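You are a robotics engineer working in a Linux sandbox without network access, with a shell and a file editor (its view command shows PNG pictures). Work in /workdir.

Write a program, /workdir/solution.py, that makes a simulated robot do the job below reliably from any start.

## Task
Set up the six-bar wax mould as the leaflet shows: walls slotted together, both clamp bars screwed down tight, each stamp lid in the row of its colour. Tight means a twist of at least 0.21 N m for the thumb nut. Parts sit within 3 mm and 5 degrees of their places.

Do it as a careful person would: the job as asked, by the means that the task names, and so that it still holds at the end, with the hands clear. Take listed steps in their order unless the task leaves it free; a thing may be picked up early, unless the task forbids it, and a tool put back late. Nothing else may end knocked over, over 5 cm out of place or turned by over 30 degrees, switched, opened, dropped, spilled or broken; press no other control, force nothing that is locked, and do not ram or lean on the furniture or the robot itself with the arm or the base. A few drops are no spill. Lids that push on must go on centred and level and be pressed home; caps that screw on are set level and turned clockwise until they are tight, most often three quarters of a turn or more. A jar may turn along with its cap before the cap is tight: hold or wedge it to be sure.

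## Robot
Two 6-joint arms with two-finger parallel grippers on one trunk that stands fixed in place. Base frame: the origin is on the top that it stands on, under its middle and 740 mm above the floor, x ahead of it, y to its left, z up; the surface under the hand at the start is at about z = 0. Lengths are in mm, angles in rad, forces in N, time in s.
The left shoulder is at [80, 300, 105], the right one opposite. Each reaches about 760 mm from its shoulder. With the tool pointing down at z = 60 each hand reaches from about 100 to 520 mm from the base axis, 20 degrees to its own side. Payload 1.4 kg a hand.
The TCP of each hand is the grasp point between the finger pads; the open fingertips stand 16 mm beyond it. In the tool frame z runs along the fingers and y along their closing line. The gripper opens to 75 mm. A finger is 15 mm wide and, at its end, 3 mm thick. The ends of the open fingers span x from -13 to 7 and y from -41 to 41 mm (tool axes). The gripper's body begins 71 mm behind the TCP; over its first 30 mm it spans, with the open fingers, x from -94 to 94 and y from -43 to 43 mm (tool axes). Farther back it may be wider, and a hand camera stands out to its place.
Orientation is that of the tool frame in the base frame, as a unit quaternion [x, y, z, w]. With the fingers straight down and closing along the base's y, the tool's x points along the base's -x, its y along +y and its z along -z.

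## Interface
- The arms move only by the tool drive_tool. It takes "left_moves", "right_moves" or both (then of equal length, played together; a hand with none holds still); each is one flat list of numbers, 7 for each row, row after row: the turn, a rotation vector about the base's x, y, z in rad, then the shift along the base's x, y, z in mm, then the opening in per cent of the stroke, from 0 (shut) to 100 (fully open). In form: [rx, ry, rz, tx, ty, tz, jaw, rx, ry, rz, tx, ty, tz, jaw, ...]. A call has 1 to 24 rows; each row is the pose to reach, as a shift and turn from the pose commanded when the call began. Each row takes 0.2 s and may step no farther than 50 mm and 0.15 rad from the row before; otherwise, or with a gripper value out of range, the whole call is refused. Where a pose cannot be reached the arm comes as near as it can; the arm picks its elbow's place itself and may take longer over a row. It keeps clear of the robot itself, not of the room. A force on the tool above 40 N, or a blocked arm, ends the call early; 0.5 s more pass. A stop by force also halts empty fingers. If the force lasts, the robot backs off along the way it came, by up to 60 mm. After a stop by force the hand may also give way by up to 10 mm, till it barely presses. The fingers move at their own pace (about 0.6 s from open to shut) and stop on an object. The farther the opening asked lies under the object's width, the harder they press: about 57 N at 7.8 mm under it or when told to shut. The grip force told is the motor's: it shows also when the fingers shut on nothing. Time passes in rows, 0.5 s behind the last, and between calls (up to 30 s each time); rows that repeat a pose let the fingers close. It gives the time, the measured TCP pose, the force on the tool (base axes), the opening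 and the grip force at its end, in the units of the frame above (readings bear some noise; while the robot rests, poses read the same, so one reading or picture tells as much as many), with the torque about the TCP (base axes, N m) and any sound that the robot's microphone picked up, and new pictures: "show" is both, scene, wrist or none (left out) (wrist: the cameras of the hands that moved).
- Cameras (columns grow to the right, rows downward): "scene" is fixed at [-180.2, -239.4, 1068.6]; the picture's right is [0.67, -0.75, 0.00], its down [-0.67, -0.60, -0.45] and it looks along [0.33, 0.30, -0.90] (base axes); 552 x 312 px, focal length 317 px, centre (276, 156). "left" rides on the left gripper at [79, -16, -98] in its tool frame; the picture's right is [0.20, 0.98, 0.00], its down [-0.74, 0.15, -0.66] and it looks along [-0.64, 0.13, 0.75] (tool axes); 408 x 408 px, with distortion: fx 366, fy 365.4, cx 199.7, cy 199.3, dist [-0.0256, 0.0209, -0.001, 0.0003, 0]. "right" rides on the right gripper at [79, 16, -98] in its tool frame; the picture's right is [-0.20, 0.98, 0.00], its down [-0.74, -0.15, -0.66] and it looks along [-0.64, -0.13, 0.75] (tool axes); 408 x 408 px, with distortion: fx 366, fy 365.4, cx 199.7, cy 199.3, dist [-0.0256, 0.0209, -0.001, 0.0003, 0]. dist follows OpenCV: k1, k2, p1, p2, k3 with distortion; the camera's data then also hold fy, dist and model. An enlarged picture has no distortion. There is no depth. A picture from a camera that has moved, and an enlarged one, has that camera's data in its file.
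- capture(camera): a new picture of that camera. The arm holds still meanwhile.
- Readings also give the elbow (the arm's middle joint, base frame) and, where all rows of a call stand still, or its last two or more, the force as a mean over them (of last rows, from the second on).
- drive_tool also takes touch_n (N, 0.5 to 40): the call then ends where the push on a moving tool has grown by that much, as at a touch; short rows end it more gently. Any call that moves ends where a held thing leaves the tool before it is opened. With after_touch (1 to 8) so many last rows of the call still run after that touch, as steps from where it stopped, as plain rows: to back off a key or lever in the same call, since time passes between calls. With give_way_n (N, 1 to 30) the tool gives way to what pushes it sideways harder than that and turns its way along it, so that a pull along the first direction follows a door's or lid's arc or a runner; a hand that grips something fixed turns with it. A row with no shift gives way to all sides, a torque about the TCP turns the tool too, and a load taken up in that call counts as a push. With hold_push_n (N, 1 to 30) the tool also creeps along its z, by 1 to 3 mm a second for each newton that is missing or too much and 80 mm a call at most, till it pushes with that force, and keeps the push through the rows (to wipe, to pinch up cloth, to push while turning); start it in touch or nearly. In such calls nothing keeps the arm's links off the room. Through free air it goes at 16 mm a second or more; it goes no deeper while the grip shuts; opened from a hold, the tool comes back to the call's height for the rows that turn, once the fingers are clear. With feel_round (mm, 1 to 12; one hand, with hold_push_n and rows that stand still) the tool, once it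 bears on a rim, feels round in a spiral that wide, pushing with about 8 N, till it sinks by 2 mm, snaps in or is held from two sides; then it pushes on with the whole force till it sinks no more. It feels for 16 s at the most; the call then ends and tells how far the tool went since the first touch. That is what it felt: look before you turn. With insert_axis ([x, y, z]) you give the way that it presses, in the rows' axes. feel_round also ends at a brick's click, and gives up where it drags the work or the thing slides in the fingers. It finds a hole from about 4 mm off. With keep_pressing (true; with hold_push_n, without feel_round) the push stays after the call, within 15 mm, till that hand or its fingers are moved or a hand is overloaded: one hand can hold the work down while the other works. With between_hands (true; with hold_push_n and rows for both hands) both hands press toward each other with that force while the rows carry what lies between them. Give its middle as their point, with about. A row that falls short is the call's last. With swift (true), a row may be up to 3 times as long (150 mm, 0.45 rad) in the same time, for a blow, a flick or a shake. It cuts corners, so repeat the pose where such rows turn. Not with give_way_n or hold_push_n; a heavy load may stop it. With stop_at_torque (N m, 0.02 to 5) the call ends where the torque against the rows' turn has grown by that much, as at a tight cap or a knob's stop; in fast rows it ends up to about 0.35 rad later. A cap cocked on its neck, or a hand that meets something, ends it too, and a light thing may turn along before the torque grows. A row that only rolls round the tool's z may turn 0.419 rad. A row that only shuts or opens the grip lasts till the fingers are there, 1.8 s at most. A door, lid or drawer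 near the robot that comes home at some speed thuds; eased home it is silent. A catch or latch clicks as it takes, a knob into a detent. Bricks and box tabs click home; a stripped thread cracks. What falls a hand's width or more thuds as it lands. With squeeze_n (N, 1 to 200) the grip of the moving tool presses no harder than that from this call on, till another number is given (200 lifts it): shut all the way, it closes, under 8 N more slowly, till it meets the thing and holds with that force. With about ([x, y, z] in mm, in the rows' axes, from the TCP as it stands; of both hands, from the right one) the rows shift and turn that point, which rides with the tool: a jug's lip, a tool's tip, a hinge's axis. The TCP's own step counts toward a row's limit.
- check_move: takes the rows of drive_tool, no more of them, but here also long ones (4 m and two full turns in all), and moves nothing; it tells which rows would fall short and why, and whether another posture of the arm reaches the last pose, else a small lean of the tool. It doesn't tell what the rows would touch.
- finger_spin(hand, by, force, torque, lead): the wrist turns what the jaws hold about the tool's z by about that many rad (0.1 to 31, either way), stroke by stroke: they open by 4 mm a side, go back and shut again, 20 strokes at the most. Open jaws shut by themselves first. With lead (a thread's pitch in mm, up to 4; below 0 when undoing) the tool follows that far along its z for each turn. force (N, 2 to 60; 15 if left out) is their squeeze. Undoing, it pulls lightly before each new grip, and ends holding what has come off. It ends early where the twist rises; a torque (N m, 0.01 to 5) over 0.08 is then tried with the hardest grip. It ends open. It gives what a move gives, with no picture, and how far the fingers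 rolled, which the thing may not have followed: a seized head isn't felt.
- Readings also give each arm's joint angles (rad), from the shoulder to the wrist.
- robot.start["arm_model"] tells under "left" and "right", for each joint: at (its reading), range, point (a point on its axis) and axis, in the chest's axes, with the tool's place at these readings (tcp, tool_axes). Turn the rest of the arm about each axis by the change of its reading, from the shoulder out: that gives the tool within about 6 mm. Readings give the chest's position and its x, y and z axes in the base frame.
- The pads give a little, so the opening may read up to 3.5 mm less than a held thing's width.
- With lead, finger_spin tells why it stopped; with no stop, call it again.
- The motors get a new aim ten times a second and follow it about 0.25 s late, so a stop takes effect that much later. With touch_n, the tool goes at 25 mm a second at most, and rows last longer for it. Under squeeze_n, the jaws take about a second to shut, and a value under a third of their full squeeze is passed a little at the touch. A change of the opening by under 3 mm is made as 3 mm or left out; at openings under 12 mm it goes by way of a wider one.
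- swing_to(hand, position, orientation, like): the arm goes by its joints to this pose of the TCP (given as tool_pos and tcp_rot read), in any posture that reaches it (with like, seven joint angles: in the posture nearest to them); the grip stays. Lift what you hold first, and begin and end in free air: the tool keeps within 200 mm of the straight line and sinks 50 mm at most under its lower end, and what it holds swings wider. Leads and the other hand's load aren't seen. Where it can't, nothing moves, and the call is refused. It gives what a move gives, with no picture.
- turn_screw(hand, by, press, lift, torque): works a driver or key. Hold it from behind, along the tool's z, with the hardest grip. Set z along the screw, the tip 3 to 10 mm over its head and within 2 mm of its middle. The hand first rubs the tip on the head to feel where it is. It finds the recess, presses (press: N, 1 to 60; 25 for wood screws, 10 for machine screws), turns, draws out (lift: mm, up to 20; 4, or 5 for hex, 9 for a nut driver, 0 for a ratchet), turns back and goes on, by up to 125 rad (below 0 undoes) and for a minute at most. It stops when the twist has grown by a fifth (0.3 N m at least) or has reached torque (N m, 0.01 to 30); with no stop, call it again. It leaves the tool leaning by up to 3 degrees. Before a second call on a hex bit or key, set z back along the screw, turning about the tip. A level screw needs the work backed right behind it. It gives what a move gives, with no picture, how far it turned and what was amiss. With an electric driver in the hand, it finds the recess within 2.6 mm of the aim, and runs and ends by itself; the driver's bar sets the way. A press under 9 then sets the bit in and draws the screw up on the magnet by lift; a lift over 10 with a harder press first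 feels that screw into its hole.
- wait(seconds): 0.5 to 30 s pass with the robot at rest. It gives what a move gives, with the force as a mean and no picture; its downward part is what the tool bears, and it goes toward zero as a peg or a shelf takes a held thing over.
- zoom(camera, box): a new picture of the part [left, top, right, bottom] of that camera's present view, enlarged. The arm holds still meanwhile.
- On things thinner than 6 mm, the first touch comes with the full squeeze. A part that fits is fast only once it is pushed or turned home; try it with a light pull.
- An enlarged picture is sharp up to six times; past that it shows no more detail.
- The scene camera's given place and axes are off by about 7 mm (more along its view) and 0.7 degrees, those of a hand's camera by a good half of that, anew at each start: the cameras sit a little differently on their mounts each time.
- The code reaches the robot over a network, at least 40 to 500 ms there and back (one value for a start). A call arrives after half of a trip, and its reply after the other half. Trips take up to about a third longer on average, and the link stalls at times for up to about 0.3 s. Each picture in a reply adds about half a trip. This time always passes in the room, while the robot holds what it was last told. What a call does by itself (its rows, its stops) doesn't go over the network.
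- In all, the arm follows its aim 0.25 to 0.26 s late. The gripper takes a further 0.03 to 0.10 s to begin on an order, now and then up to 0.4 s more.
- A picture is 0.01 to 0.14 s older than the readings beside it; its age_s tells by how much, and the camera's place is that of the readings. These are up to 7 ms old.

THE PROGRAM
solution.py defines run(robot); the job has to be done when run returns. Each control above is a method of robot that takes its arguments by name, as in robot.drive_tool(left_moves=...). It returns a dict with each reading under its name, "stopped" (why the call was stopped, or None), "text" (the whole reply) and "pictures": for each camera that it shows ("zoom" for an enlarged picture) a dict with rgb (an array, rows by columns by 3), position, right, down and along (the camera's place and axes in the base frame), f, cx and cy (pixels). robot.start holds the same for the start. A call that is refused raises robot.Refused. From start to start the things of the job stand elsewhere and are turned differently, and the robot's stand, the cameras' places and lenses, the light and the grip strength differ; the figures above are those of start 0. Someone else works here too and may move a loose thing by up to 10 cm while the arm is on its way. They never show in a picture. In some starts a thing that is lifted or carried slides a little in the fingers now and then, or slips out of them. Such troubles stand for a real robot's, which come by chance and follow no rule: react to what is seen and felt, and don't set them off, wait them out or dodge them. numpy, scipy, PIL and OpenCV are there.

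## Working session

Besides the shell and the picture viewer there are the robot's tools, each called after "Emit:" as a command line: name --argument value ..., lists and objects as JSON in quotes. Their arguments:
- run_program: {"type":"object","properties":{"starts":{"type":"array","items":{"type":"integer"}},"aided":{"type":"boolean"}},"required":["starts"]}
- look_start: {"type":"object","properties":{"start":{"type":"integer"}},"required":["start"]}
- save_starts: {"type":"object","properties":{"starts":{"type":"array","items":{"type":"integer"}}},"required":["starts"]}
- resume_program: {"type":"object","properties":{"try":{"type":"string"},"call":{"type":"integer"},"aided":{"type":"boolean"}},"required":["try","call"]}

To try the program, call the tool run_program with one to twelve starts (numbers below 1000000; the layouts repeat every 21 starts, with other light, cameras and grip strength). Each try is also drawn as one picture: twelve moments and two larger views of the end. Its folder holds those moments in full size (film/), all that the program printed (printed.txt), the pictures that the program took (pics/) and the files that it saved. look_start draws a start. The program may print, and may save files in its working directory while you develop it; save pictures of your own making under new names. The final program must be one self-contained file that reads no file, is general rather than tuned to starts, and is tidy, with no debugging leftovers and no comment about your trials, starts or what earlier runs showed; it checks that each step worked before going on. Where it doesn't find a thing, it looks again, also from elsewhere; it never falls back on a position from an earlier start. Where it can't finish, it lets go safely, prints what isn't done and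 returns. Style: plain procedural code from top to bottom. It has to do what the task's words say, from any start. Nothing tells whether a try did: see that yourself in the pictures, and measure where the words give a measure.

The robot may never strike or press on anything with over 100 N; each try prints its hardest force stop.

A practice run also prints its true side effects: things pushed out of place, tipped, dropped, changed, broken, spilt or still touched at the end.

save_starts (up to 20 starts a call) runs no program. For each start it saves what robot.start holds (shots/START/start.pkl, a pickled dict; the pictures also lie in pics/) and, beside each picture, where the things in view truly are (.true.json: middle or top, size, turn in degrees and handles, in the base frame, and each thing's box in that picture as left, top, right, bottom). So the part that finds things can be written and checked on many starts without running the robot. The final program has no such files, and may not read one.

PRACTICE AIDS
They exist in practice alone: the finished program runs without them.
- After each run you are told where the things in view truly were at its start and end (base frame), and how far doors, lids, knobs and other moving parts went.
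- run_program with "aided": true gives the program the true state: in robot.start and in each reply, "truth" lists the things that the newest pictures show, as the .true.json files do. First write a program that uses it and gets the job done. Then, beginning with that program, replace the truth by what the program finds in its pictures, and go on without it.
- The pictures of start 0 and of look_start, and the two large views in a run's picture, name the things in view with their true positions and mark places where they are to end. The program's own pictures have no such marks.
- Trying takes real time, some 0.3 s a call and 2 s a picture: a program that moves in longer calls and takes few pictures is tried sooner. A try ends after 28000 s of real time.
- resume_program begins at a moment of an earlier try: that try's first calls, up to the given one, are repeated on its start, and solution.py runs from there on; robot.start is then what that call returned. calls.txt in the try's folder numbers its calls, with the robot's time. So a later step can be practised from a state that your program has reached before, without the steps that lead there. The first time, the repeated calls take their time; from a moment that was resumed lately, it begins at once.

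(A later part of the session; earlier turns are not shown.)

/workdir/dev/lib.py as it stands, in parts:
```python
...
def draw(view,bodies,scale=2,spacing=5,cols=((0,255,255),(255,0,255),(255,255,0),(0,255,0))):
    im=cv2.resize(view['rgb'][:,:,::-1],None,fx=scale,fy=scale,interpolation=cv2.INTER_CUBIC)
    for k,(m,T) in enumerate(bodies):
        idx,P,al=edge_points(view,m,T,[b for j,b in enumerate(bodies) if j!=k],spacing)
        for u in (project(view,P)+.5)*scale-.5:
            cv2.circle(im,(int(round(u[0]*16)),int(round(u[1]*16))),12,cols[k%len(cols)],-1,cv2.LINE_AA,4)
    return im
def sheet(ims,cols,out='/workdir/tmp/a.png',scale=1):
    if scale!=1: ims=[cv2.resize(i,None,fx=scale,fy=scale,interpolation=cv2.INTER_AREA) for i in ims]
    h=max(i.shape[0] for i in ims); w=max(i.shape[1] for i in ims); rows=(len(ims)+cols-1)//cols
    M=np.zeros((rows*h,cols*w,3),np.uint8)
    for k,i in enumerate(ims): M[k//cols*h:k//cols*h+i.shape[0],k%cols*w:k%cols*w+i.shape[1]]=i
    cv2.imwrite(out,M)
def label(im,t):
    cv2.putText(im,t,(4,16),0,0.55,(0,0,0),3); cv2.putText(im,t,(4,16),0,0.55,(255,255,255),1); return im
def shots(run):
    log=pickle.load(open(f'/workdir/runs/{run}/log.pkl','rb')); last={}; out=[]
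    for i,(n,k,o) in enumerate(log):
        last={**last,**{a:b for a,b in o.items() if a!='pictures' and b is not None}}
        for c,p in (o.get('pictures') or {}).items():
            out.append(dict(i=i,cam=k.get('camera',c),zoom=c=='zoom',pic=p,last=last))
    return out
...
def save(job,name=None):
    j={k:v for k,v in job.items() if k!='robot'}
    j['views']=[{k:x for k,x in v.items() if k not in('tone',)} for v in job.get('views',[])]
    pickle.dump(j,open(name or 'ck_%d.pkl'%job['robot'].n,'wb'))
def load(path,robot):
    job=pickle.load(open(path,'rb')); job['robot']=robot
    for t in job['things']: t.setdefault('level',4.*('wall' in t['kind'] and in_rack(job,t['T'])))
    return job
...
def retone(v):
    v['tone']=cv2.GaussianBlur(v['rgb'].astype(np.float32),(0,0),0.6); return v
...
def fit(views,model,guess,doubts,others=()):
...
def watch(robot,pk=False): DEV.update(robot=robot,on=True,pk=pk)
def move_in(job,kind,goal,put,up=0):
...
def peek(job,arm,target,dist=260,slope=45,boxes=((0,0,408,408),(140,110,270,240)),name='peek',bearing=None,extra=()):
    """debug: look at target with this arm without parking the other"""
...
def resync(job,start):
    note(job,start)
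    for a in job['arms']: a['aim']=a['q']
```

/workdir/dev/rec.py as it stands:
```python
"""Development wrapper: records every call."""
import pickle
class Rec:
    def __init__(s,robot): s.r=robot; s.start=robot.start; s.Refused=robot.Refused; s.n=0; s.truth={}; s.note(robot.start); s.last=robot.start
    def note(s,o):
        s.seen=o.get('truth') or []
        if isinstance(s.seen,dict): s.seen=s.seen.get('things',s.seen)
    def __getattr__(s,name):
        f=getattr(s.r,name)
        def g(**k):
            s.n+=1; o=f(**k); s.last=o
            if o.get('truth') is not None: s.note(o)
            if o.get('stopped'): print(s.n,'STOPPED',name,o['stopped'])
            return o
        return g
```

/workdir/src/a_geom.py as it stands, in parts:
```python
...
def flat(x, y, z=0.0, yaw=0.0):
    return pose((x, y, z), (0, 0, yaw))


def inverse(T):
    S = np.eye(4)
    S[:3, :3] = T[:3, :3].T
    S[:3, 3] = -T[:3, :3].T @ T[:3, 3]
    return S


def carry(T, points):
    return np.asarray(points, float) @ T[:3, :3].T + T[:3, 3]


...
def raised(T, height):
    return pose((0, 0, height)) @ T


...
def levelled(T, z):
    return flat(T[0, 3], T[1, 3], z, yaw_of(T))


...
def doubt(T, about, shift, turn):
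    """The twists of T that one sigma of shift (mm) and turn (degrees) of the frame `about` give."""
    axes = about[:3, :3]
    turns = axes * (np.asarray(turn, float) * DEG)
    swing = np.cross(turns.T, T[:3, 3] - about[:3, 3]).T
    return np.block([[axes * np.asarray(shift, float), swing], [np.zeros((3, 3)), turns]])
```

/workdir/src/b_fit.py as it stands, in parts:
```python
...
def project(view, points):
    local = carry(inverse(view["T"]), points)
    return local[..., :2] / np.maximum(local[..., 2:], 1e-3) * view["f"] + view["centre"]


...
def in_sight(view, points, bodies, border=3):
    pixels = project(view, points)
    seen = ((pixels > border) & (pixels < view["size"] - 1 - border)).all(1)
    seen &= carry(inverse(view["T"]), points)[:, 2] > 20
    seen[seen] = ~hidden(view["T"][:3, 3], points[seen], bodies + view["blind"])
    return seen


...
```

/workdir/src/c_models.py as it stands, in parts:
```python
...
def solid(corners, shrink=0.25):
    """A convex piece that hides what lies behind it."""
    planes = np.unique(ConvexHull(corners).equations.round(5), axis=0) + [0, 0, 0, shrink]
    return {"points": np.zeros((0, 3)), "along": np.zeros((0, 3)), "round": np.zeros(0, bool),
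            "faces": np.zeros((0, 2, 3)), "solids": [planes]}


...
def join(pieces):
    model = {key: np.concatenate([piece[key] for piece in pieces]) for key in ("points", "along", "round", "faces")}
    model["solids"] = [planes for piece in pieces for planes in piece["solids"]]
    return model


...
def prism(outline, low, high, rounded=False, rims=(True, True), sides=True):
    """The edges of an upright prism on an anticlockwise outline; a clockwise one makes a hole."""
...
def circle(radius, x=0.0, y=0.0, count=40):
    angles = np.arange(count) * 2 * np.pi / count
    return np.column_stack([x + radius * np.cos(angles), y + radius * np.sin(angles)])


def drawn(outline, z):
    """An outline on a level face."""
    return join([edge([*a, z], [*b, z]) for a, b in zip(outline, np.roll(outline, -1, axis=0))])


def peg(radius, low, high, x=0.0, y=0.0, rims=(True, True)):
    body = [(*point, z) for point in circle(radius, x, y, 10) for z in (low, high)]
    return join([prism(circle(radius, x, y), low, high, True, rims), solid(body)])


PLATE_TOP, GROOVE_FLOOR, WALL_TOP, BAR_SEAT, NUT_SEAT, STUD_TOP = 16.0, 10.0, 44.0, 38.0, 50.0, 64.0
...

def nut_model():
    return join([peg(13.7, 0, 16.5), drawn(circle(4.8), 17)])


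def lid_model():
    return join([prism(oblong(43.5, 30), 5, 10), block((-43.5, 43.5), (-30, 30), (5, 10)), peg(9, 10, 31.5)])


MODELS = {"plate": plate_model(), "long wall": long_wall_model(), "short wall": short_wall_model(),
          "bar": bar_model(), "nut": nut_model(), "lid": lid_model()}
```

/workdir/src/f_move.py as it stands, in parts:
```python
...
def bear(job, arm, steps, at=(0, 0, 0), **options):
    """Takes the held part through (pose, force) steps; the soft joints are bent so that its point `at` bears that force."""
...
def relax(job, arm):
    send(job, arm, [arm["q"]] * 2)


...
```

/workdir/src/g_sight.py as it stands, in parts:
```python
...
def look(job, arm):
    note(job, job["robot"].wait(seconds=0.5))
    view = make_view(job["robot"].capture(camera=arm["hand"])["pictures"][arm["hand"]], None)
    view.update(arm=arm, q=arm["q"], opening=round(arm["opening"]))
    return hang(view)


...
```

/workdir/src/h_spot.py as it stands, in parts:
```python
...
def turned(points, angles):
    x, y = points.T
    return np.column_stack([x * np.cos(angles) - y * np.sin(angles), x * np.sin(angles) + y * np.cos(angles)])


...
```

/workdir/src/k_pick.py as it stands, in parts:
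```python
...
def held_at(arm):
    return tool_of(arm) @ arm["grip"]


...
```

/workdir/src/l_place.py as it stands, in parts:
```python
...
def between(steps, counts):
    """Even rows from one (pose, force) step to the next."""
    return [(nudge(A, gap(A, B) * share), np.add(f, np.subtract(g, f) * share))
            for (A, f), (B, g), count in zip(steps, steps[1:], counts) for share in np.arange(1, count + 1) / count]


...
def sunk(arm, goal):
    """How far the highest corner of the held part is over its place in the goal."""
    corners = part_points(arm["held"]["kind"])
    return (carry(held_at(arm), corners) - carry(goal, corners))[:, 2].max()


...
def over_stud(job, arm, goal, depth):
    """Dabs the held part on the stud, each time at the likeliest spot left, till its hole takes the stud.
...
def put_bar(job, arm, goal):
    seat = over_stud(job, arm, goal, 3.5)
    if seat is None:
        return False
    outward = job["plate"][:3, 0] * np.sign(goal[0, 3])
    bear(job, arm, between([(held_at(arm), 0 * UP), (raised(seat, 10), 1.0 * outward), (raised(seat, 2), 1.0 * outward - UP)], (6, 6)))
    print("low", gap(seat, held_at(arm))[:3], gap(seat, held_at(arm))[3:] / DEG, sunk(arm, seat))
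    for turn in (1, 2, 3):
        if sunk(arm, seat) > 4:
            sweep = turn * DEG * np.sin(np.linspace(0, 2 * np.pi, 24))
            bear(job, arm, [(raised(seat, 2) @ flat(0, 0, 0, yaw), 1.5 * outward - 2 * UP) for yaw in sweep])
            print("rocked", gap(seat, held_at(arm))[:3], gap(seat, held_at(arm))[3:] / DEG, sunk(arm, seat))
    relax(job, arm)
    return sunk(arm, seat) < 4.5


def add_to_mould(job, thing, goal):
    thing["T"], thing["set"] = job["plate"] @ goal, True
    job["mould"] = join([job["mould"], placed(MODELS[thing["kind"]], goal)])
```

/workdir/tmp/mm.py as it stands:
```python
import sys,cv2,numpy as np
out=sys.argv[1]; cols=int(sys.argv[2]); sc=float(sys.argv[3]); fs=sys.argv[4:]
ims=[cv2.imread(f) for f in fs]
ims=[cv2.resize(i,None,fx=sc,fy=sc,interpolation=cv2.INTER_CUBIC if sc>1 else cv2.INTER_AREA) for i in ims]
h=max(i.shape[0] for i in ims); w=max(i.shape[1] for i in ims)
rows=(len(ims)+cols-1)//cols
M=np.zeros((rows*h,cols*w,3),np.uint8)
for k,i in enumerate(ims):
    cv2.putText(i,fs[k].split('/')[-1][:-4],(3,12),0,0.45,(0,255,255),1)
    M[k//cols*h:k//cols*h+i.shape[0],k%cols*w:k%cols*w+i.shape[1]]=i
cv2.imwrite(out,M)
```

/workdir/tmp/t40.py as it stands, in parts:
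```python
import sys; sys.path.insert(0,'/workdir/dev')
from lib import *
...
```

Emit:
resume_program --try "017_start11" --call 376 --aided true

```text
start 11: the program ran to its end; ended at 760 s after 63 calls; force stops 0; side effects: none; picture: runs/022_start11/film.png
truly, at the start (base frame, mm): long mould wall middle [376.0, 212.0, 21.0], turned 0.0 degrees; long mould wall middle [376.0, 248.0, 21.0], turned 0.0 degrees; long mould wall middle [376.0, 284.0, 21.0], turned 0.0 degrees; short mould wall middle [346.0, 503.0, 14.0], turned -144.0 degrees; short mould wall middle [376.0, 356.0, 18.0], turned 0.0 degrees; short mould wall middle [376.0, 392.0, 18.0], turned 0.0 degrees; short mould wall middle [376.0, 428.0, 18.0], turned 0.0 degrees; clamp bar middle [109.0, 67.0, 6.0], turned -98.0 degrees; clamp bar middle [221.0, -10.0, 6.0], turned -103.0 degrees; stamp lid middle [498.0, -257.0, 16.0], turned -98.0 degrees; stamp lid middle [244.0, -432.0, 16.0], turned 156.0 degrees; stamp lid middle [486.0, -500.0, 16.0], turned -20.0 degrees; stamp lid middle [254.0, -243.0, 16.0], turned 14.0 degrees; stamp lid middle [407.0, -236.0, 16.0], turned -82.0 degrees; stamp lid middle [368.0, -369.0, 16.0], turned -42.0 degrees; thumb nut middle [116.0, -184.0, 9.0], turned 134.0 degrees
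truly, at the end (base frame, mm): long mould wall middle [464.0, 0.0, 27.0], turned -90.0 degrees; long mould wall middle [338.0, 0.0, 27.0], turned -90.0 degrees; long mould wall middle [401.0, 0.0, 27.0], turned -90.0 degrees; short mould wall middle [401.0, 135.0, 30.0], turned 180.0 degrees; short mould wall middle [401.0, -44.0, 30.0], turned 0.0 degrees; short mould wall middle [401.0, 46.0, 30.0], turned 0.0 degrees; clamp bar middle [323.0, -1.0, 44.0], turned -90.0 degrees; clamp bar middle [479.0, -1.0, 44.0], turned -90.0 degrees; stamp lid middle [498.0, -257.0, 16.0], turned -98.0 degrees; stamp lid middle [244.0, -432.0, 16.0], turned 156.0 degrees; stamp lid middle [486.0, -500.0, 16.0], turned -20.0 degrees; stamp lid middle [254.0, -243.0, 16.0], turned 14.0 degrees; stamp lid middle [407.0, -236.0, 16.0], turned -82.0 degrees; stamp lid middle [368.0, -369.0, 16.0], turned -42.0 degrees; thumb nut middle [116.0, -184.0, 9.0], turned 134.0 degrees; leaflet middle [655.0, 65.0, 133.0], turned -90.0 degrees
bar [78.  0.] cost 3.0 right spot -20 tilt 30 call 376
opening 19.2 [-0.26 -0.02 -1.52]
dab [-0.2 -0.2] [-1.71  0.62 -9.14]
low [ 1.13 -0.29  5.86] [ 0.03 -0.18 -0.41] 5.9653168638159
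rocked [ 1.22 -0.86  4.62] [ 0.15 -0.03 -0.74] 5.012840542130938
rocked [ 1.09 -0.83  4.51] [ 0.08  0.05 -0.48] 4.728243485149335
rocked [ 1.64 -0.36  4.98] [ 0.34 -0.2  -0.82] 5.89204572811164
 -> False [([479.0, 0.0, 47.0], -90.0, 6)]
failed
bar [-78.   0.] cost 1.0 right spot -9 tilt 5 call 406
opening 19.6 [ 0.45 -0.68  0.5 ]
dab [-0.2 -0.2] [-0.03  1.05  0.48]
dab [ 0.2 -0.6] [-0.26 -1.94 -8.66]
low [-2.63  1.08  7.2 ] [0.01 0.48 0.24] 7.3081380197547645
rocked [-2.8   1.24  7.52] [ 0.41  0.21 -0.22] 8.607347927957072
rocked [-3.4   1.73  7.52] [ 0.41  0.21 -0.1 ] 8.60455294281806
rocked [-3.75  1.59  7.41] [ 0.27  0.4  -0.1 ] 8.158050515933354
 -> False [([323.0, -1.0, 44.0], -90.0, 0)]
failed
```

```bash
cd /workdir; tail -22 runs/022_start11/calls.txt | cut -c1-150; ls runs/022_start11 runs/022_start11/fits | grep pkl; cat runs/022_start11/fits.txt
```

```text
418 715.4 s drive_tool
419 718.7 s drive_tool
420 719.8 s wait
421 720.0 s capture
422 722.1 s drive_tool
423 723.2 s wait
424 723.4 s capture
425 724.6 s drive_tool
426 725.7 s drive_tool
427 726.7 s drive_tool
428 727.8 s drive_tool
429 728.8 s drive_tool
430 731.7 s drive_tool
431 734.5 s drive_tool
432 737.6 s drive_tool
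433 743.1 s drive_tool
434 748.5 s drive_tool
435 754.0 s drive_tool
436 755.0 s drive_tool
437 756.3 s drive_tool
438 758.7 s drive_tool
439 760.2 s drive_tool
ck_406.pkl
ck_439.pkl
0381_001.pkl
0384_002.pkl
0388_003.pkl
0393_004.pkl
0393_005.pkl
0396_006.pkl
0396_007.pkl
0409_008.pkl
0412_009.pkl
0416_010.pkl
0421_011.pkl
0421_012.pkl
0424_013.pkl
0424_014.pkl
381 bar met 1.00 n 64 off 0.9 [-0.59  1.65  1.05] [ 0.25 -0.05  0.06]
384 bar met 1.00 n 104 off 1.6 [ 0.13  1.37 -0.52] [ 0.44 -0.03  0.03]
388 bar met 0.98 n 125 off 2.2 [0.1  1.38 0.37] [ 0.62 -0.07 -0.03]
393 bar met 1.00 n 93 off 0.7 [-0.05  0.25 -0.36] [ 0.17  0.02 -0.15]
393 mould met 0.98 n 386 off 1.3 [ 0.11  1.21 -0.86] [ 0.42 -0.08  0.01]
396 bar met 1.00 n 92 off 0.6 [-0.01  0.15 -0.06] [-0.01  0.01 -0.16]
396 mould met 0.97 n 332 off 1.4 [0.36 0.29 0.29] [ 0.4  -0.2  -0.04]
409 bar met 0.98 n 110 off 1.5 [-2.72  0.11  3.28] [-0.13 -0.01  0.05]
412 bar met 1.00 n 144 off 0.8 [-0.53 -0.17  0.75] [ 0.16 -0.01 -0.09]
416 bar met 1.00 n 143 off 1.0 [ 0.38  0.06 -0.19] [-0.31  0.06 -0.15]
421 bar met 0.98 n 98 off 1.9 [-0.32 -0.82  0.9 ] [-0.56 -0.05 -0.26]
421 mould met 0.98 n 433 off 1.8 [-1.34  0.13 -1.04] [ 0.3  -0.02 -0.14]
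424 bar met 1.00 n 98 off 1.5 [-0.2   0.37 -0.32] [-0.32  0.   -0.34]
424 mould met 0.97 n 402 off 1.4 [-0.38  0.84 -0.07] [ 0.4  -0.02  0.02]
```

```bash
cd /workdir; cat > solution.py <<'E'
import sys; sys.path.insert(0,'/workdir/dev')
from lib import *
from rec import Rec
def run(robot):
    robot=Rec(robot); robot.n=432; job=load('/workdir/runs/022_start11/ck_439.pkl',robot); resync(job,robot.start); watch(robot)
    job['mould']=load('/workdir/runs/022_start11/ck_406.pkl',robot)['mould']
    L,R=job['arms']; d=pickle.load(open('/workdir/runs/022_start11/fits/0424_013.pkl','rb'))
    R['grip']=inverse(d['view']['tool'])@d['r']['T']; R['held']={'kind':'bar'}; R['jaw']=0
    v=peek(job,L,carry(job['plate'],(-68,0,46)),220,40,name='p2',bearing=-110,extra=(90,36))
    seat=job['plate']@flat(-78,0,BAR_SEAT,np.pi/2)
    if held_at(R)[:3,0]@seat[:3,0]<0: seat=seat@flat(0,0,0,np.pi)
    def rep(n):
        robot.capture(camera='left'); h=gap(seat,held_at(R))
        print(n,'read',h[:3],h[3:]/DEG,robot.last.get('right_wrist_force'),[(x['centre'],x['yaw'],x['tilt']) for x in robot.seen if 'bar' in x['name']])
    rep('start')
    for f in (0,1,2,4,7):
        bear(job,R,[(raised(seat,2),-f*UP)]*6); rep(('down',f))
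    v=look(job,L); u=project(v,carry(job['plate'],[(-68,0,46)]))[0]
    cv2.imwrite('p3.png',robot.zoom(camera='left',box=[int(x) for x in np.r_[u-36,u+36]])['pictures']['zoom']['rgb'][:,:,::-1])
E
```

```text
(no output)
```

Emit:
resume_program --try "022_start11" --call 432 --aided true

```text
start 11: the program ran to its end; ended at 758 s after 20 calls; force stops 0; side effects: cast long is still touched; cast bar is still touched; picture: runs/023_start11/film.png
truly, at the start (base frame, mm): long mould wall middle [376.0, 212.0, 21.0], turned 0.0 degrees; long mould wall middle [376.0, 248.0, 21.0], turned 0.0 degrees; long mould wall middle [376.0, 284.0, 21.0], turned 0.0 degrees; short mould wall middle [346.0, 503.0, 14.0], turned -144.0 degrees; short mould wall middle [376.0, 356.0, 18.0], turned 0.0 degrees; short mould wall middle [376.0, 392.0, 18.0], turned 0.0 degrees; short mould wall middle [376.0, 428.0, 18.0], turned 0.0 degrees; clamp bar middle [109.0, 67.0, 6.0], turned -98.0 degrees; clamp bar middle [221.0, -10.0, 6.0], turned -103.0 degrees; stamp lid middle [498.0, -257.0, 16.0], turned -98.0 degrees; stamp lid middle [244.0, -432.0, 16.0], turned 156.0 degrees; stamp lid middle [486.0, -500.0, 16.0], turned -20.0 degrees; stamp lid middle [254.0, -243.0, 16.0], turned 14.0 degrees; stamp lid middle [407.0, -236.0, 16.0], turned -82.0 degrees; stamp lid middle [368.0, -369.0, 16.0], turned -42.0 degrees; thumb nut middle [116.0, -184.0, 9.0], turned 134.0 degrees
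truly, at the end (base frame, mm): long mould wall middle [464.0, 0.0, 27.0], turned -90.0 degrees; long mould wall middle [338.0, 0.0, 27.0], turned -90.0 degrees; long mould wall middle [401.0, 0.0, 27.0], turned -90.0 degrees; short mould wall middle [401.0, 135.0, 30.0], turned 180.0 degrees; short mould wall middle [401.0, -44.0, 30.0], turned 0.0 degrees; short mould wall middle [400.0, 46.0, 30.0], turned 0.0 degrees; short mould wall middle [401.0, -135.0, 30.0], turned 0.0 degrees; clamp bar middle [323.0, -1.0, 46.0], turned -90.0 degrees; clamp bar middle [479.0, 0.0, 44.0], turned -90.0 degrees; stamp lid middle [498.0, -257.0, 16.0], turned -98.0 degrees; stamp lid middle [244.0, -432.0, 16.0], turned 156.0 degrees; stamp lid middle [486.0, -500.0, 16.0], turned -20.0 degrees; stamp lid middle [254.0, -243.0, 16.0], turned 14.0 degrees; stamp lid middle [407.0, -236.0, 16.0], turned -82.0 degrees; stamp lid middle [368.0, -369.0, 16.0], turned -42.0 degrees; thumb nut middle [116.0, -184.0, 9.0], turned 134.0 degrees
start read [-3.11  1.02  7.63] [0.39 0.27 0.36] None [([323.0, -1.0, 52.0], -90.0, 1), ([479.0, 0.0, 47.0], -90.0, 6)]
('down', 0) read [-2.28 -0.38  6.88] [0.4  0.12 0.12] None [([323.0, -1.0, 52.0], -90.0, 1), ([479.0, 0.0, 47.0], -90.0, 6)]
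('down', 1) read [-2.02 -0.06  6.13] [0.4  0.12 0.12] None [([323.0, -1.0, 52.0], -90.0, 1), ([479.0, 0.0, 47.0], -90.0, 6)]
('down', 2) read [-2.02 -0.06  6.13] [0.4  0.12 0.12] None [([323.0, -1.0, 52.0], -90.0, 1), ([479.0, 0.0, 47.0], -90.0, 6)]
('down', 4) read [-2.49 -0.59 -0.2 ] [-0.04  0.49  0.  ] None [([323.0, -1.0, 46.0], -90.0, 1), ([479.0, 0.0, 44.0], -90.0, 0)]
('down', 7) read [-2.76 -0.4  -0.57] [-0.09  0.51  0.17] None [([323.0, -1.0, 46.0], -90.0, 1), ([479.0, 0.0, 44.0], -90.0, 0)]
```

View /workdir/runs/023_start11/p2.png

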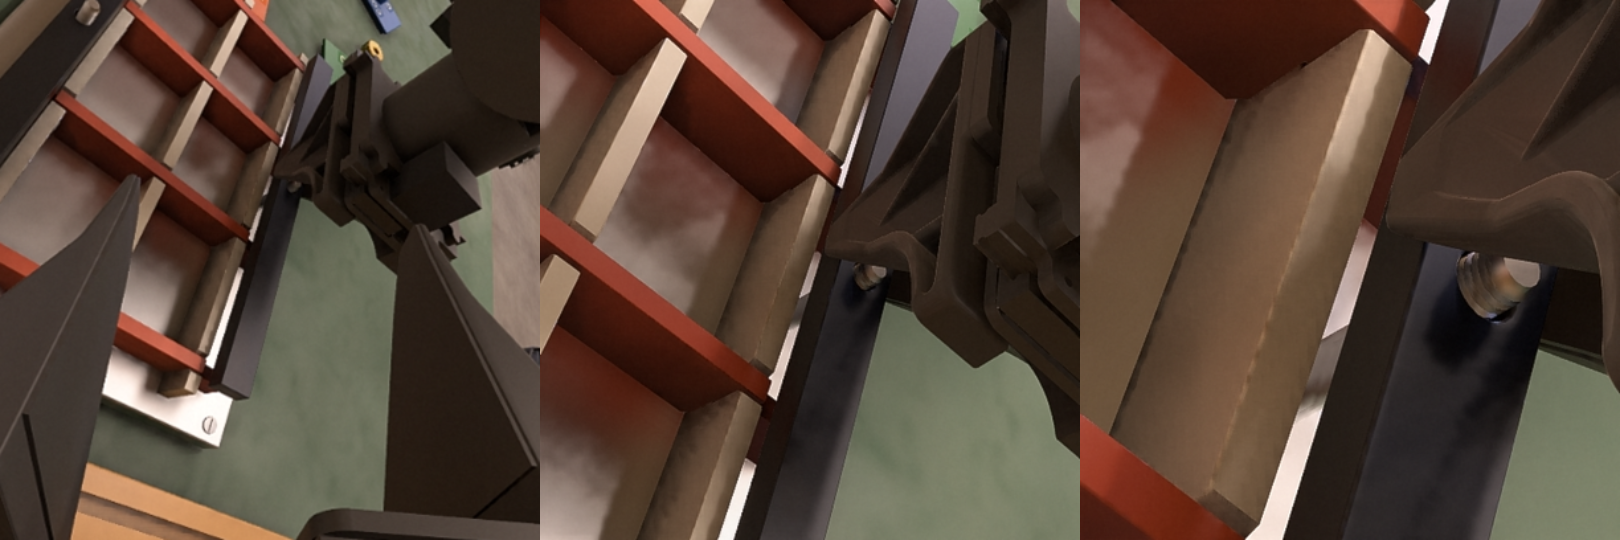

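```bash
cd /workdir; python3 - <<'E'
p='src/l_place.py'; s=open(p).read()
a=s.index('    outward = job["plate"]'); b=s.index('def add_to_mould')
s=s[:a]+'''    outward = 0.8 * job["plate"][:3, 0] * np.sign(goal[0, 3])
    steps = [(held_at(arm), 0 * UP), (raised(seat, 10), outward - UP), (raised(seat, 2), outward - 5 * UP)]
    bear(job, arm, between(steps, (6, 10)))
    print("low", gap(seat, held_at(arm))[:3], gap(seat, held_at(arm))[3:] / DEG, sunk(arm, seat))
    for turn, force in ((1, 5), (2, 4), (3, 7)):
        sweep = turn * DEG * np.sin(np.linspace(0, 2 * np.pi, 24))
        bear(job, arm, [(raised(seat, 2) @ flat(0, 0, 0, yaw), outward - force * UP) for yaw in sweep])
        print("rocked", gap(seat, held_at(arm))[:3], gap(seat, held_at(arm))[3:] / DEG, sunk(arm, seat))
        if sunk(arm, seat) < 3:
            break
    relax(job, arm)
    return sunk(arm, seat) < 4.5


'''+s[b:]
open(p,'w').write(s)
E
cat > solution.py <<'E'
import sys; sys.path.insert(0,'/workdir/dev')
from lib import *
from rec import Rec
def run(robot):
    robot=Rec(robot); robot.n=376; job=load('/workdir/runs/017_start11/ck_376.pkl',robot); watch(robot,True)
    for x in STUDS[::-1]:
        if not move_in(job,'bar',flat(x,0,BAR_SEAT,np.pi/2),put_bar,5): print('failed')
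    def put(job,arm,goal):
        seat=over_stud(job,arm,goal,2.5)
        if seat is None: return False
        def rep(n):
            robot.capture(camera=arm['hand']); h=gap(seat,held_at(arm))
            print(n,robot.n,'read',h[:3],h[3:]/DEG,[(x['centre'],x['yaw'],x['tilt']) for x in robot.seen if 'nut' in x['name']])
        for f in (1,3,6):
            bear(job,arm,[(raised(held_at(arm),0) if 0 else raised(seat,gap(seat,held_at(arm))[2]-1),-f*UP)]*5); rep(f)
        relax(job,arm); save(job)
        raise SystemExit
    try: move_in(job,'nut',flat(-78,0,NUT_SEAT),put,0)
    except SystemExit: pass
E
```

```text
(no output)
```

Emit:
resume_program --try "017_start11" --call 376 --aided true

```text
start 11: the program ran to its end; ended at 787 s after 80 calls; force stops 0; side effects: none; picture: runs/024_start11/film.png
truly, at the start (base frame, mm): long mould wall middle [376.0, 212.0, 21.0], turned 0.0 degrees; long mould wall middle [376.0, 248.0, 21.0], turned 0.0 degrees; long mould wall middle [376.0, 284.0, 21.0], turned 0.0 degrees; short mould wall middle [346.0, 503.0, 14.0], turned -144.0 degrees; short mould wall middle [376.0, 356.0, 18.0], turned 0.0 degrees; short mould wall middle [376.0, 392.0, 18.0], turned 0.0 degrees; short mould wall middle [376.0, 428.0, 18.0], turned 0.0 degrees; clamp bar middle [109.0, 67.0, 6.0], turned -98.0 degrees; clamp bar middle [221.0, -10.0, 6.0], turned -103.0 degrees; stamp lid middle [498.0, -257.0, 16.0], turned -98.0 degrees; stamp lid middle [244.0, -432.0, 16.0], turned 156.0 degrees; stamp lid middle [486.0, -500.0, 16.0], turned -20.0 degrees; stamp lid middle [254.0, -243.0, 16.0], turned 14.0 degrees; stamp lid middle [407.0, -236.0, 16.0], turned -82.0 degrees; stamp lid middle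 [368.0, -369.0, 16.0], turned -42.0 degrees; thumb nut middle [116.0, -184.0, 9.0], turned 134.0 degrees
truly, at the end (base frame, mm): long mould wall middle [464.0, 0.0, 27.0], turned -90.0 degrees; long mould wall middle [338.0, 0.0, 27.0], turned -90.0 degrees; long mould wall middle [401.0, 0.0, 27.0], turned -90.0 degrees; short mould wall middle [401.0, 135.0, 30.0], turned 180.0 degrees; short mould wall middle [401.0, -44.0, 30.0], turned 0.0 degrees; short mould wall middle [401.0, 46.0, 30.0], turned 0.0 degrees; short mould wall middle [402.0, -135.0, 30.0], turned 0.0 degrees; clamp bar middle [323.0, -1.0, 44.0], turned -90.0 degrees; clamp bar middle [479.0, 0.0, 44.0], turned -90.0 degrees; stamp lid middle [498.0, -257.0, 16.0], turned -98.0 degrees; stamp lid middle [244.0, -432.0, 16.0], turned 156.0 degrees; stamp lid middle [486.0, -500.0, 16.0], turned -20.0 degrees; stamp lid middle [254.0, -243.0, 16.0], turned 14.0 degrees; stamp lid middle [407.0, -236.0, 16.0], turned -82.0 degrees; stamp lid middle [368.0, -369.0, 16.0], turned -42.0 degrees; thumb nut middle [116.0, -184.0, 9.0], turned 134.0 degrees
bar [78.  0.] cost 3.0 right spot -20 tilt 30 call 376
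opening 19.4 [-0.17  0.64 -0.35]
dab [-0.2 -0.2] [-0.54 -1.03  0.02]
dab [0.2 0.2] [-3.13  1.96 -5.23]
low [ 2.26 -1.73  5.75] [ 0.04 -0.77 -0.19] 5.991755517123742
rocked [ 1.16 -1.32  4.36] [ 0.13 -0.66 -0.2 ] 4.827076734005182
rocked [ 1.05 -1.34  4.84] [ 0.19 -0.49 -0.11] 5.4216707784351215
rocked [ 0.01 -1.87 -1.1 ] [-0.45 -0.11 -0.32] 0.06135798276159221
 -> True [([478.0, 0.0, 44.0], -90.0, 0)]
bar [-78.   0.] cost 1.0 right spot -9 tilt 5 call 411
opening 19.7 [ 0.78  1.1  -0.98]
dab [-0.2 -0.2] [0.12 0.55 1.16]
dab [-0.2 -0.6] [-1.47 -1.72 -9.82]
low [-0.52 -0.82  6.38] [ 0.17  0.07 -0.29] 6.827710360961078
rocked [-1.6   0.26  6.24] [ 0.22 -0.   -0.35] 6.818168452504615
rocked [-2.1   0.9   7.22] [ 0.4  -0.14 -0.24] 8.279497095654925
rocked [-2.74  0.62  6.13] [ 0.08  0.22 -0.52] 6.365982818650913
 -> False [([323.0, -1.0, 44.0], -90.0, 0)]
failed
nut [-78.   0.] cost 0.8 right spot -0 tilt 5 call 443
PICK FAILED 75.0
```

```bash
cd /workdir; tail -4 runs/024_start11/fits.txt; ls runs/024_start11/fits/*nut*; python3 tmp/mm.py tmp/a.png 3 0.9 runs/024_start11/fits/*nut*.jpg; tail -26 runs/024_start11/calls.txt | tr '\n' ';'
```

```text
431 mould met 0.99 n 398 off 2.2 [-0.85  2.37  0.37] [ 0.42 -0.08  0.33]
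446 nut met 0.82 n 64 off 1.4 [ 0.87  1.17 -3.36] [ 0.05 -0.03  0.  ]
449 nut met 0.77 n 81 off 1.4 [-0.93  0.01 -1.89] [ 0.07  0.01 -0.  ]
453 nut met 0.60 n 93 off 0.7 [-0.01  0.72 -0.39] [ 0.06  0.08 -0.  ]
runs/024_start11/fits/0446_015_nut.jpg
runs/024_start11/fits/0449_016_nut.jpg
runs/024_start11/fits/0453_017_nut.jpg
431 733.7 s capture;432 735.1 s drive_tool;433 736.1 s drive_tool;434 739.0 s drive_tool;435 741.8 s drive_tool;436 745.7 s drive_tool;437 751.2 s drive_tool;438 756.6 s drive_tool;439 762.1 s drive_tool;440 763.1 s drive_tool;441 764.4 s drive_tool;442 766.8 s drive_tool;443 768.3 s drive_tool;444 773.0 s drive_tool;445 774.1 s wait;446 774.2 s capture;447 776.4 s drive_tool;448 777.5 s wait;449 777.7 s capture;450 778.8 s drive_tool;451 780.7 s drive_tool;452 781.8 s wait;453 782.0 s capture;454 783.1 s drive_tool;455 785.5 s drive_tool;456 786.8 s drive_tool;
```

View /workdir/tmp/a.png

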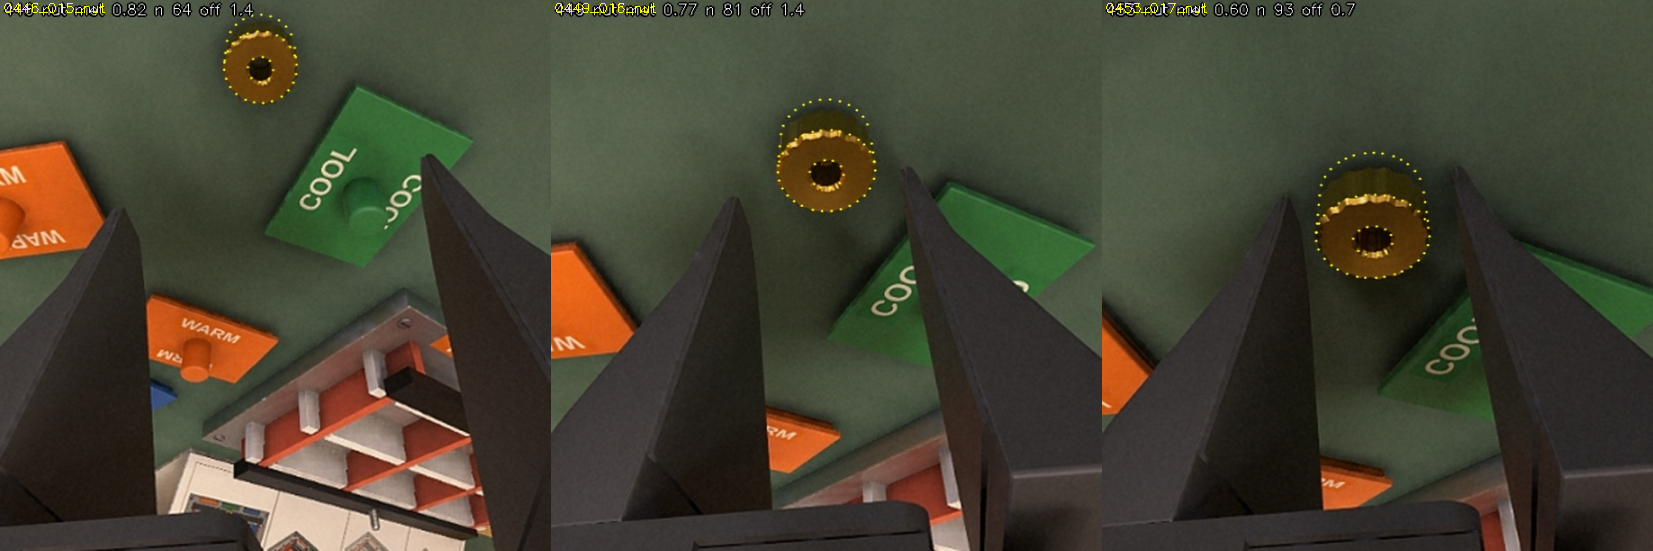

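```bash
cd /workdir; ls runs/024_start11/pics | tail -4; cat > tmp/t41.py <<'E'
import sys; sys.path.insert(0,'/workdir/dev')
from lib import *
ims=[]
def crop(v,P,half=22):
    u=project(v,np.array([P]))[0]; d=np.linalg.norm(v['T'][:3,3]-P); h=half*v['f']/d
    M=np.array([[200/h,0,200-200/h*u[0]],[0,200/h,200-200/h*u[1]]])
    im=cv2.warpAffine(v['rgb'][:,:,::-1],M,(400,400),flags=cv2.INTER_CUBIC)
    return label(np.clip(255*(im/255.)**0.7,0,255).astype(np.uint8),'%.0f el %.0f'%(d,np.degrees(np.arcsin((v['T'][2,3]-P[2])/d))))
d=pickle.load(open('runs/024_start11/fits/0453_017.pkl','rb')); ims.append(crop(d['view'],d['r']['T'][:3,3]+[0,0,8]))
job=pickle.load(open('runs/024_start11/ck_443.pkl','rb'))
nuts=[t['T'][:3,3]+[0,0,8] for t in job['things'] if t['kind']=='nut']; print(nuts)
c=[]
for f in glob.glob('runs/0[12]*_start11/fits/*.pkl'):
    v=pickle.load(open(f,'rb'))['view']
    for P in nuts:
        if in_sight(v,np.array([P]),[],20)[0]: c.append((np.linalg.norm(v['T'][:3,3]-P)+600*(v['T'][2,3]-P[2])/np.linalg.norm(v['T'][:3,3]-P),v,P))
c.sort(key=lambda x:x[0]); last=-1
for s,v,P in c:
    if s-last>10 and len(ims)<4: ims.append(crop(v,P)); last=s
sheet(ims,4)
E
python3 tmp/t41.py
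```

```text
502_right.json
502_right.png
507_right.json
507_right.png
[array([ 227.94, -317.62,    8.  ]), array([ 110.79, -179.48,    8.  ])]
```

View /workdir/tmp/a.png

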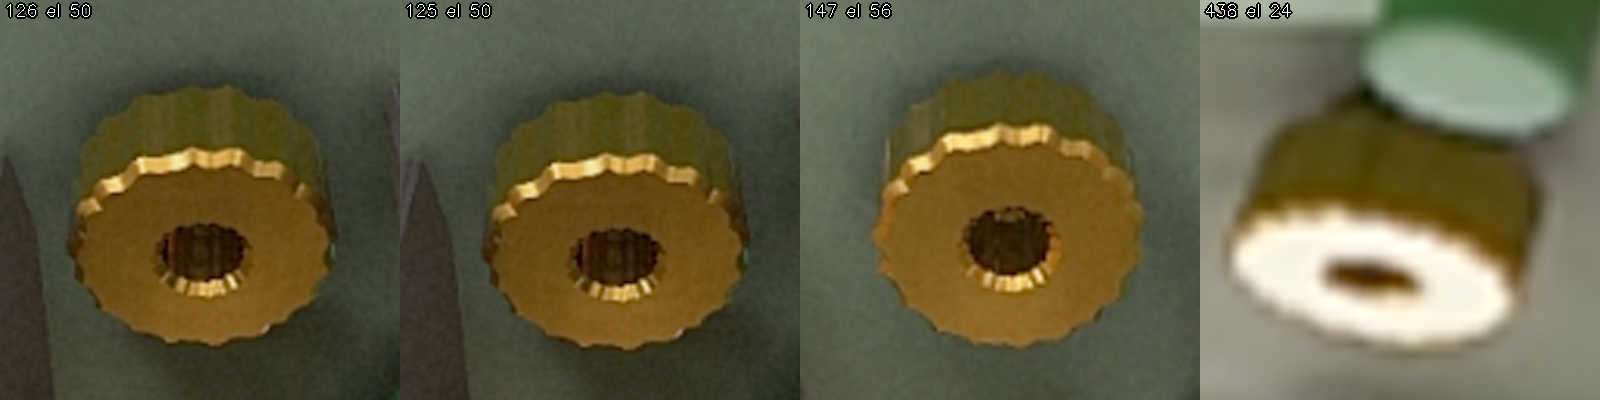

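```bash
cd /workdir; python3 - <<'E'
import json,glob
for f in glob.glob('shots/11/pics/*scene*.true.json'):
    d=json.load(open(f)); d=d if isinstance(d,list) else d.get('things',d)
    seen=set()
    for t in d:
        if t['name'] not in seen and t['name'] in('thumb nut','stamp lid'): seen.add(t['name']); print(t)
E
cat > tmp/t42.py <<'E'
import sys; sys.path.insert(0,'/workdir/dev')
from lib import *
ims=[]
fs=sorted(glob.glob('runs/024_start11/fits/04[45]*_01[567].pkl'))
for f in fs:
    d=pickle.load(open(f,'rb')); v=d['view']; T=d['r']['T']
    # rectify onto plane z=17 and z=5
    for z in (17,):
        g=np.stack(np.meshgrid(np.linspace(-25,25,500),np.linspace(-25,25,500)),-1); e=v['T'][:3,3]-T[:3,3]; a=np.arctan2(e[1],e[0])
        P=np.concatenate([turned(g.reshape(-1,2),a)+T[:2,3],np.full((250000,1),z)],1)
        im=cv2.remap(v['rgb'][:,:,::-1],project(v,P).reshape(500,500,2).astype(np.float32),None,cv2.INTER_CUBIC)
        im=np.clip(255*(im/255.)**0.7,0,255).astype(np.uint8)
        for k in range(0,500,50): im[k,::4]=(255,255,0); im[::4,k]=(255,255,0)
        print(f[-12:],'eye',np.hypot(*e[:2]),v['T'][2,3]); ims.append(im)
sheet(ims,3)
E
python3 tmp/t42.py
```

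```text
{'name': 'stamp lid', 'centre': [498.0, -257.0, 16.0], 'size': [87.0, 60.0, 32.0], 'yaw': -98.0, 'tilt': 0, 'foot_top_z': [0.0, 32.0], 'box': [339, 106, 360, 122]}
{'name': 'thumb nut', 'centre': [116.0, -184.0, 9.0], 'size': [28.0, 28.0, 17.0], 'yaw': 134.0, 'tilt': 0, 'foot_top_z': [0.0, 17.0], 'box': [358, 206, 366, 214]}
0446_015.pkl eye 82.0885540039174 196.55663837631153
0449_016.pkl eye 82.14953915806889 130.12585199949507
0453_017.pkl eye 81.8297173105622 103.48200996474668
```

View /workdir/tmp/a.png

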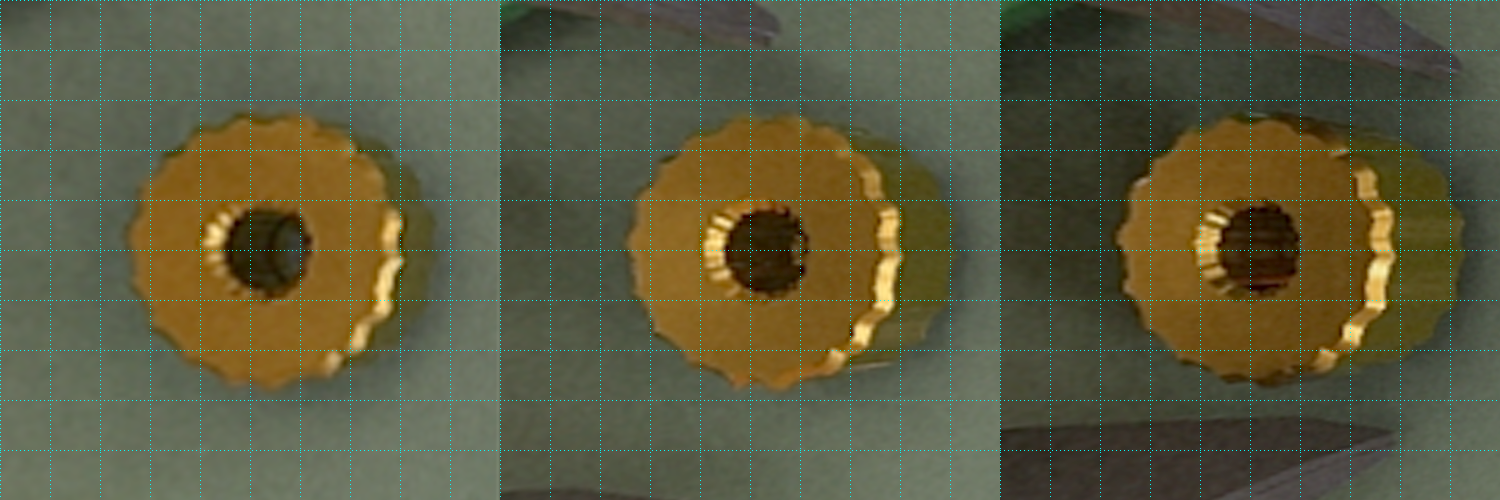

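```bash
cd /workdir; python3 - <<'E'
p='src/c_models.py'; s=open(p).read()
s=s.replace('''def nut_model():
    return join([peg(13.7, 0, 16.5), drawn(circle(4.8), 17)])
''','''def nut_model():
    head = prism(circle(13.6), 6.2, 16, True)
    chamfer = head["faces"][:, 1, 2] > 0.5
    head["faces"][chamfer, 1] = head["faces"][chamfer, 0] / np.linalg.norm(head["faces"][chamfer, 0], axis=1, keepdims=True) + UP
    body = solid([(*point, z) for point in circle(13.6, count=10) for z in (5, 16)])
    return join([head, body, drawn(circle(12.6), 17), drawn(circle(4.5), 16.2)])
''')
open(p,'w').write(s)
E
cat > tmp/t43.py <<'E'
import sys; sys.path.insert(0,'/workdir/dev')
from lib import *
ims=[]
fs=sorted(glob.glob('runs/024_start11/fits/04[45]*_01[567].pkl'))
for f in fs:
    d=pickle.load(open(f,'rb')); v=retone(d['view']); T=levelled(d['r']['T'],0)
    r=fit([v],MODELS['nut'],T,doubt(T,T,[4,4,5],[.35,.35,0]),d['others']); print(r['T'][:3,3],r['met'],r['count'],np.sqrt(np.diag(r['cov'])[:3]))
    im=draw(v,[(MODELS['nut'],r['T'])],scale=5,spacing=3); u=(project(v,r['T'][None,:3,3]+[0,0,12])[0]*5).astype(int)
    ims.append(im[max(u[1]-250,0):u[1]+250,u[0]-250:u[0]+250])
sheet(ims,3)
E
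python3 tmp/t43.py
cat > solution.py <<'E'
import sys; sys.path.insert(0,'/workdir/dev')
from lib import *
from rec import Rec
def run(robot):
    robot=Rec(robot); robot.n=435; job=load('/workdir/runs/024_start11/ck_443.pkl',robot); resync(job,robot.start); watch(robot)
    job['mould']=load('/workdir/runs/024_start11/ck_411.pkl',robot)['mould']
    L,R=job['arms']; d=pickle.load(open(sorted(glob.glob('/workdir/runs/024_start11/fits/0431*.pkl'))[0],'rb'))
    R['grip']=inverse(d['view']['tool'])@d['r']['T']; R['held']={'kind':'bar'}; R['jaw']=0; arm=R
    seat=job['plate']@flat(-78,0,BAR_SEAT,np.pi/2)
    if held_at(R)[:3,0]@seat[:3,0]<0: seat=seat@flat(0,0,0,np.pi)
    def rep(n):
        h=gap(seat,held_at(R)); print(n,h[:3],h[3:]/DEG,[(x['centre'],x['yaw'],x['tilt']) for x in robot.seen if 'bar' in x['name']][:1])
    rep('start'); robot.capture(camera='right')
    for fx,fy in ((0,0),(1.5,0),(-1.5,0),(0,1.5),(0,-1.5),(0.7,0),(-0.7,0),(0,0)):
        f=np.array([fx,fy,0.])
        bear(job,R,between([(held_at(R),0*UP),(raised(seat,16),0*UP),(raised(seat,16),f),(raised(seat,6),f-UP),(raised(seat,2),f-5*UP),(raised(seat,2),f-5*UP)],(4,3,7,7,2))); rep((fx,fy))
E
```

```text
[ 227.6  -317.35    0.69] 0.8849883213542062 95 [0.36 0.28 0.98]
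[ 226.91 -317.34    0.44] 0.9373489248850901 119 [0.28 0.24 0.47]
[ 227.03 -316.16    0.94] 0.9288826608131556 125 [0.26 0.22 0.34]
```

View /workdir/tmp/a.png

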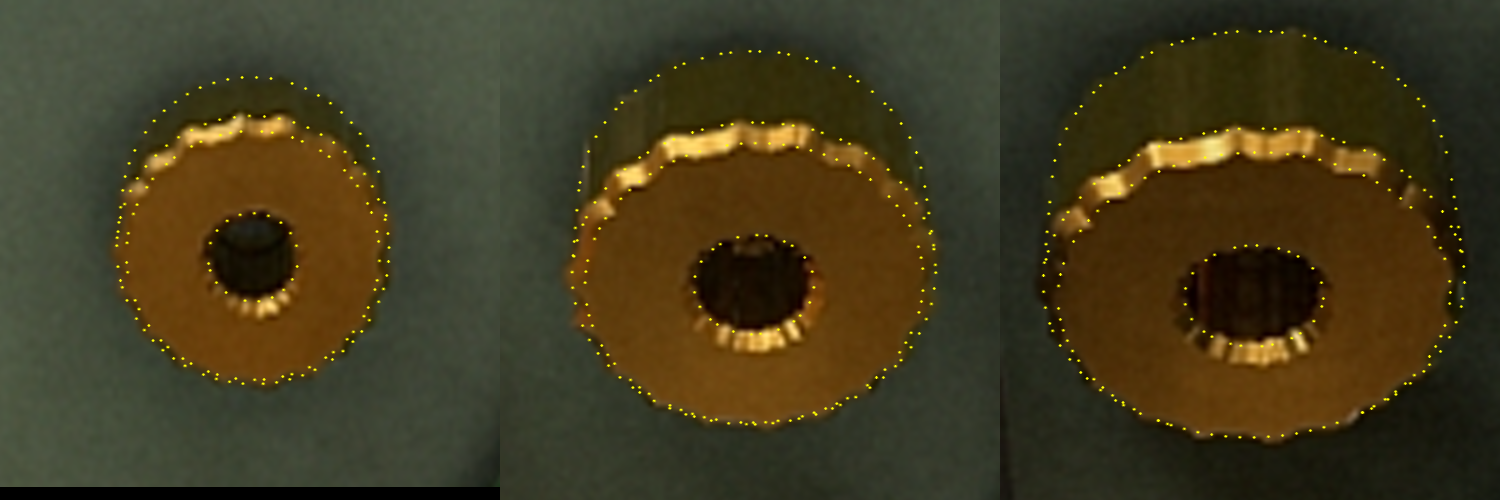

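Emit:
resume_program --try "024_start11" --call 435 --aided true

```text
start 11: the program ran to its end; ended at 784 s after 9 calls; force stops 0; side effects: cast bar is still touched; picture: runs/025_start11/film.png
truly, at the start (base frame, mm): long mould wall middle [376.0, 212.0, 21.0], turned 0.0 degrees; long mould wall middle [376.0, 248.0, 21.0], turned 0.0 degrees; long mould wall middle [376.0, 284.0, 21.0], turned 0.0 degrees; short mould wall middle [346.0, 503.0, 14.0], turned -144.0 degrees; short mould wall middle [376.0, 356.0, 18.0], turned 0.0 degrees; short mould wall middle [376.0, 392.0, 18.0], turned 0.0 degrees; short mould wall middle [376.0, 428.0, 18.0], turned 0.0 degrees; clamp bar middle [109.0, 67.0, 6.0], turned -98.0 degrees; clamp bar middle [221.0, -10.0, 6.0], turned -103.0 degrees; stamp lid middle [498.0, -257.0, 16.0], turned -98.0 degrees; stamp lid middle [244.0, -432.0, 16.0], turned 156.0 degrees; stamp lid middle [486.0, -500.0, 16.0], turned -20.0 degrees; stamp lid middle [254.0, -243.0, 16.0], turned 14.0 degrees; stamp lid middle [407.0, -236.0, 16.0], turned -82.0 degrees; stamp lid middle [368.0, -369.0, 16.0], turned -42.0 degrees; thumb nut middle [116.0, -184.0, 9.0], turned 134.0 degrees
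truly, at the end (base frame, mm): long mould wall middle [464.0, 0.0, 27.0], turned -90.0 degrees; long mould wall middle [338.0, 0.0, 27.0], turned -90.0 degrees; long mould wall middle [401.0, 0.0, 27.0], turned -90.0 degrees; short mould wall middle [400.0, 135.0, 30.0], turned 180.0 degrees; short mould wall middle [400.0, -44.0, 30.0], turned 0.0 degrees; short mould wall middle [400.0, 46.0, 30.0], turned 0.0 degrees; short mould wall middle [400.0, -135.0, 30.0], turned 0.0 degrees; clamp bar middle [323.0, -1.0, 52.0], turned -90.0 degrees; clamp bar middle [478.0, 0.0, 44.0], turned -90.0 degrees; stamp lid middle [498.0, -257.0, 16.0], turned -98.0 degrees; stamp lid middle [244.0, -432.0, 16.0], turned 156.0 degrees; stamp lid middle [486.0, -500.0, 16.0], turned -20.0 degrees; stamp lid middle [407.0, -236.0, 16.0], turned -82.0 degrees; stamp lid middle [368.0, -369.0, 16.0], turned -42.0 degrees; thumb nut middle [116.0, -184.0, 9.0], turned 134.0 degrees; leaflet middle [655.0, 65.0, 133.0], turned -90.0 degrees
start [-2.12 -0.65 16.3 ] [-0.25  0.05  0.44] [([323.0, -1.0, 61.0], -89.0, 1)]
(0, 0) [-2.07 -1.24  1.74] [-0.44  0.66  0.06] [([323.0, -1.0, 48.0], -90.0, 1)]
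(1.5, 0) [ 0.94 -1.79  5.91] [-0.36 -0.03 -0.43] [([324.0, -1.0, 52.0], -90.0, 1)]
(-1.5, 0) [-4.5   0.43  5.66] [0.03 0.8  0.22] [([323.0, -1.0, 52.0], -90.0, 1)]
(0, 1.5) [-0.43  1.62  4.25] [0.2  0.35 0.2 ] [([324.0, 1.0, 50.0], -90.0, 0)]
(0, -1.5) [-1.5  -2.08  6.15] [-0.41  0.37 -0.3 ] [([323.0, -1.0, 52.0], -90.0, 0)]
(0.7, 0) [ 0.32 -1.64  6.16] [-0.36 -0.08  0.08] [([324.0, -1.0, 52.0], -90.0, 0)]
(-0.7, 0) [-3.18  0.34  5.91] [ 0.09  0.62 -0.02] [([323.0, 0.0, 52.0], -90.0, 0)]
(0, 0) [-0.88 -1.5   6.09] [-0.13  0.42 -0.22] [([323.0, -1.0, 52.0], -90.0, 0)]
```

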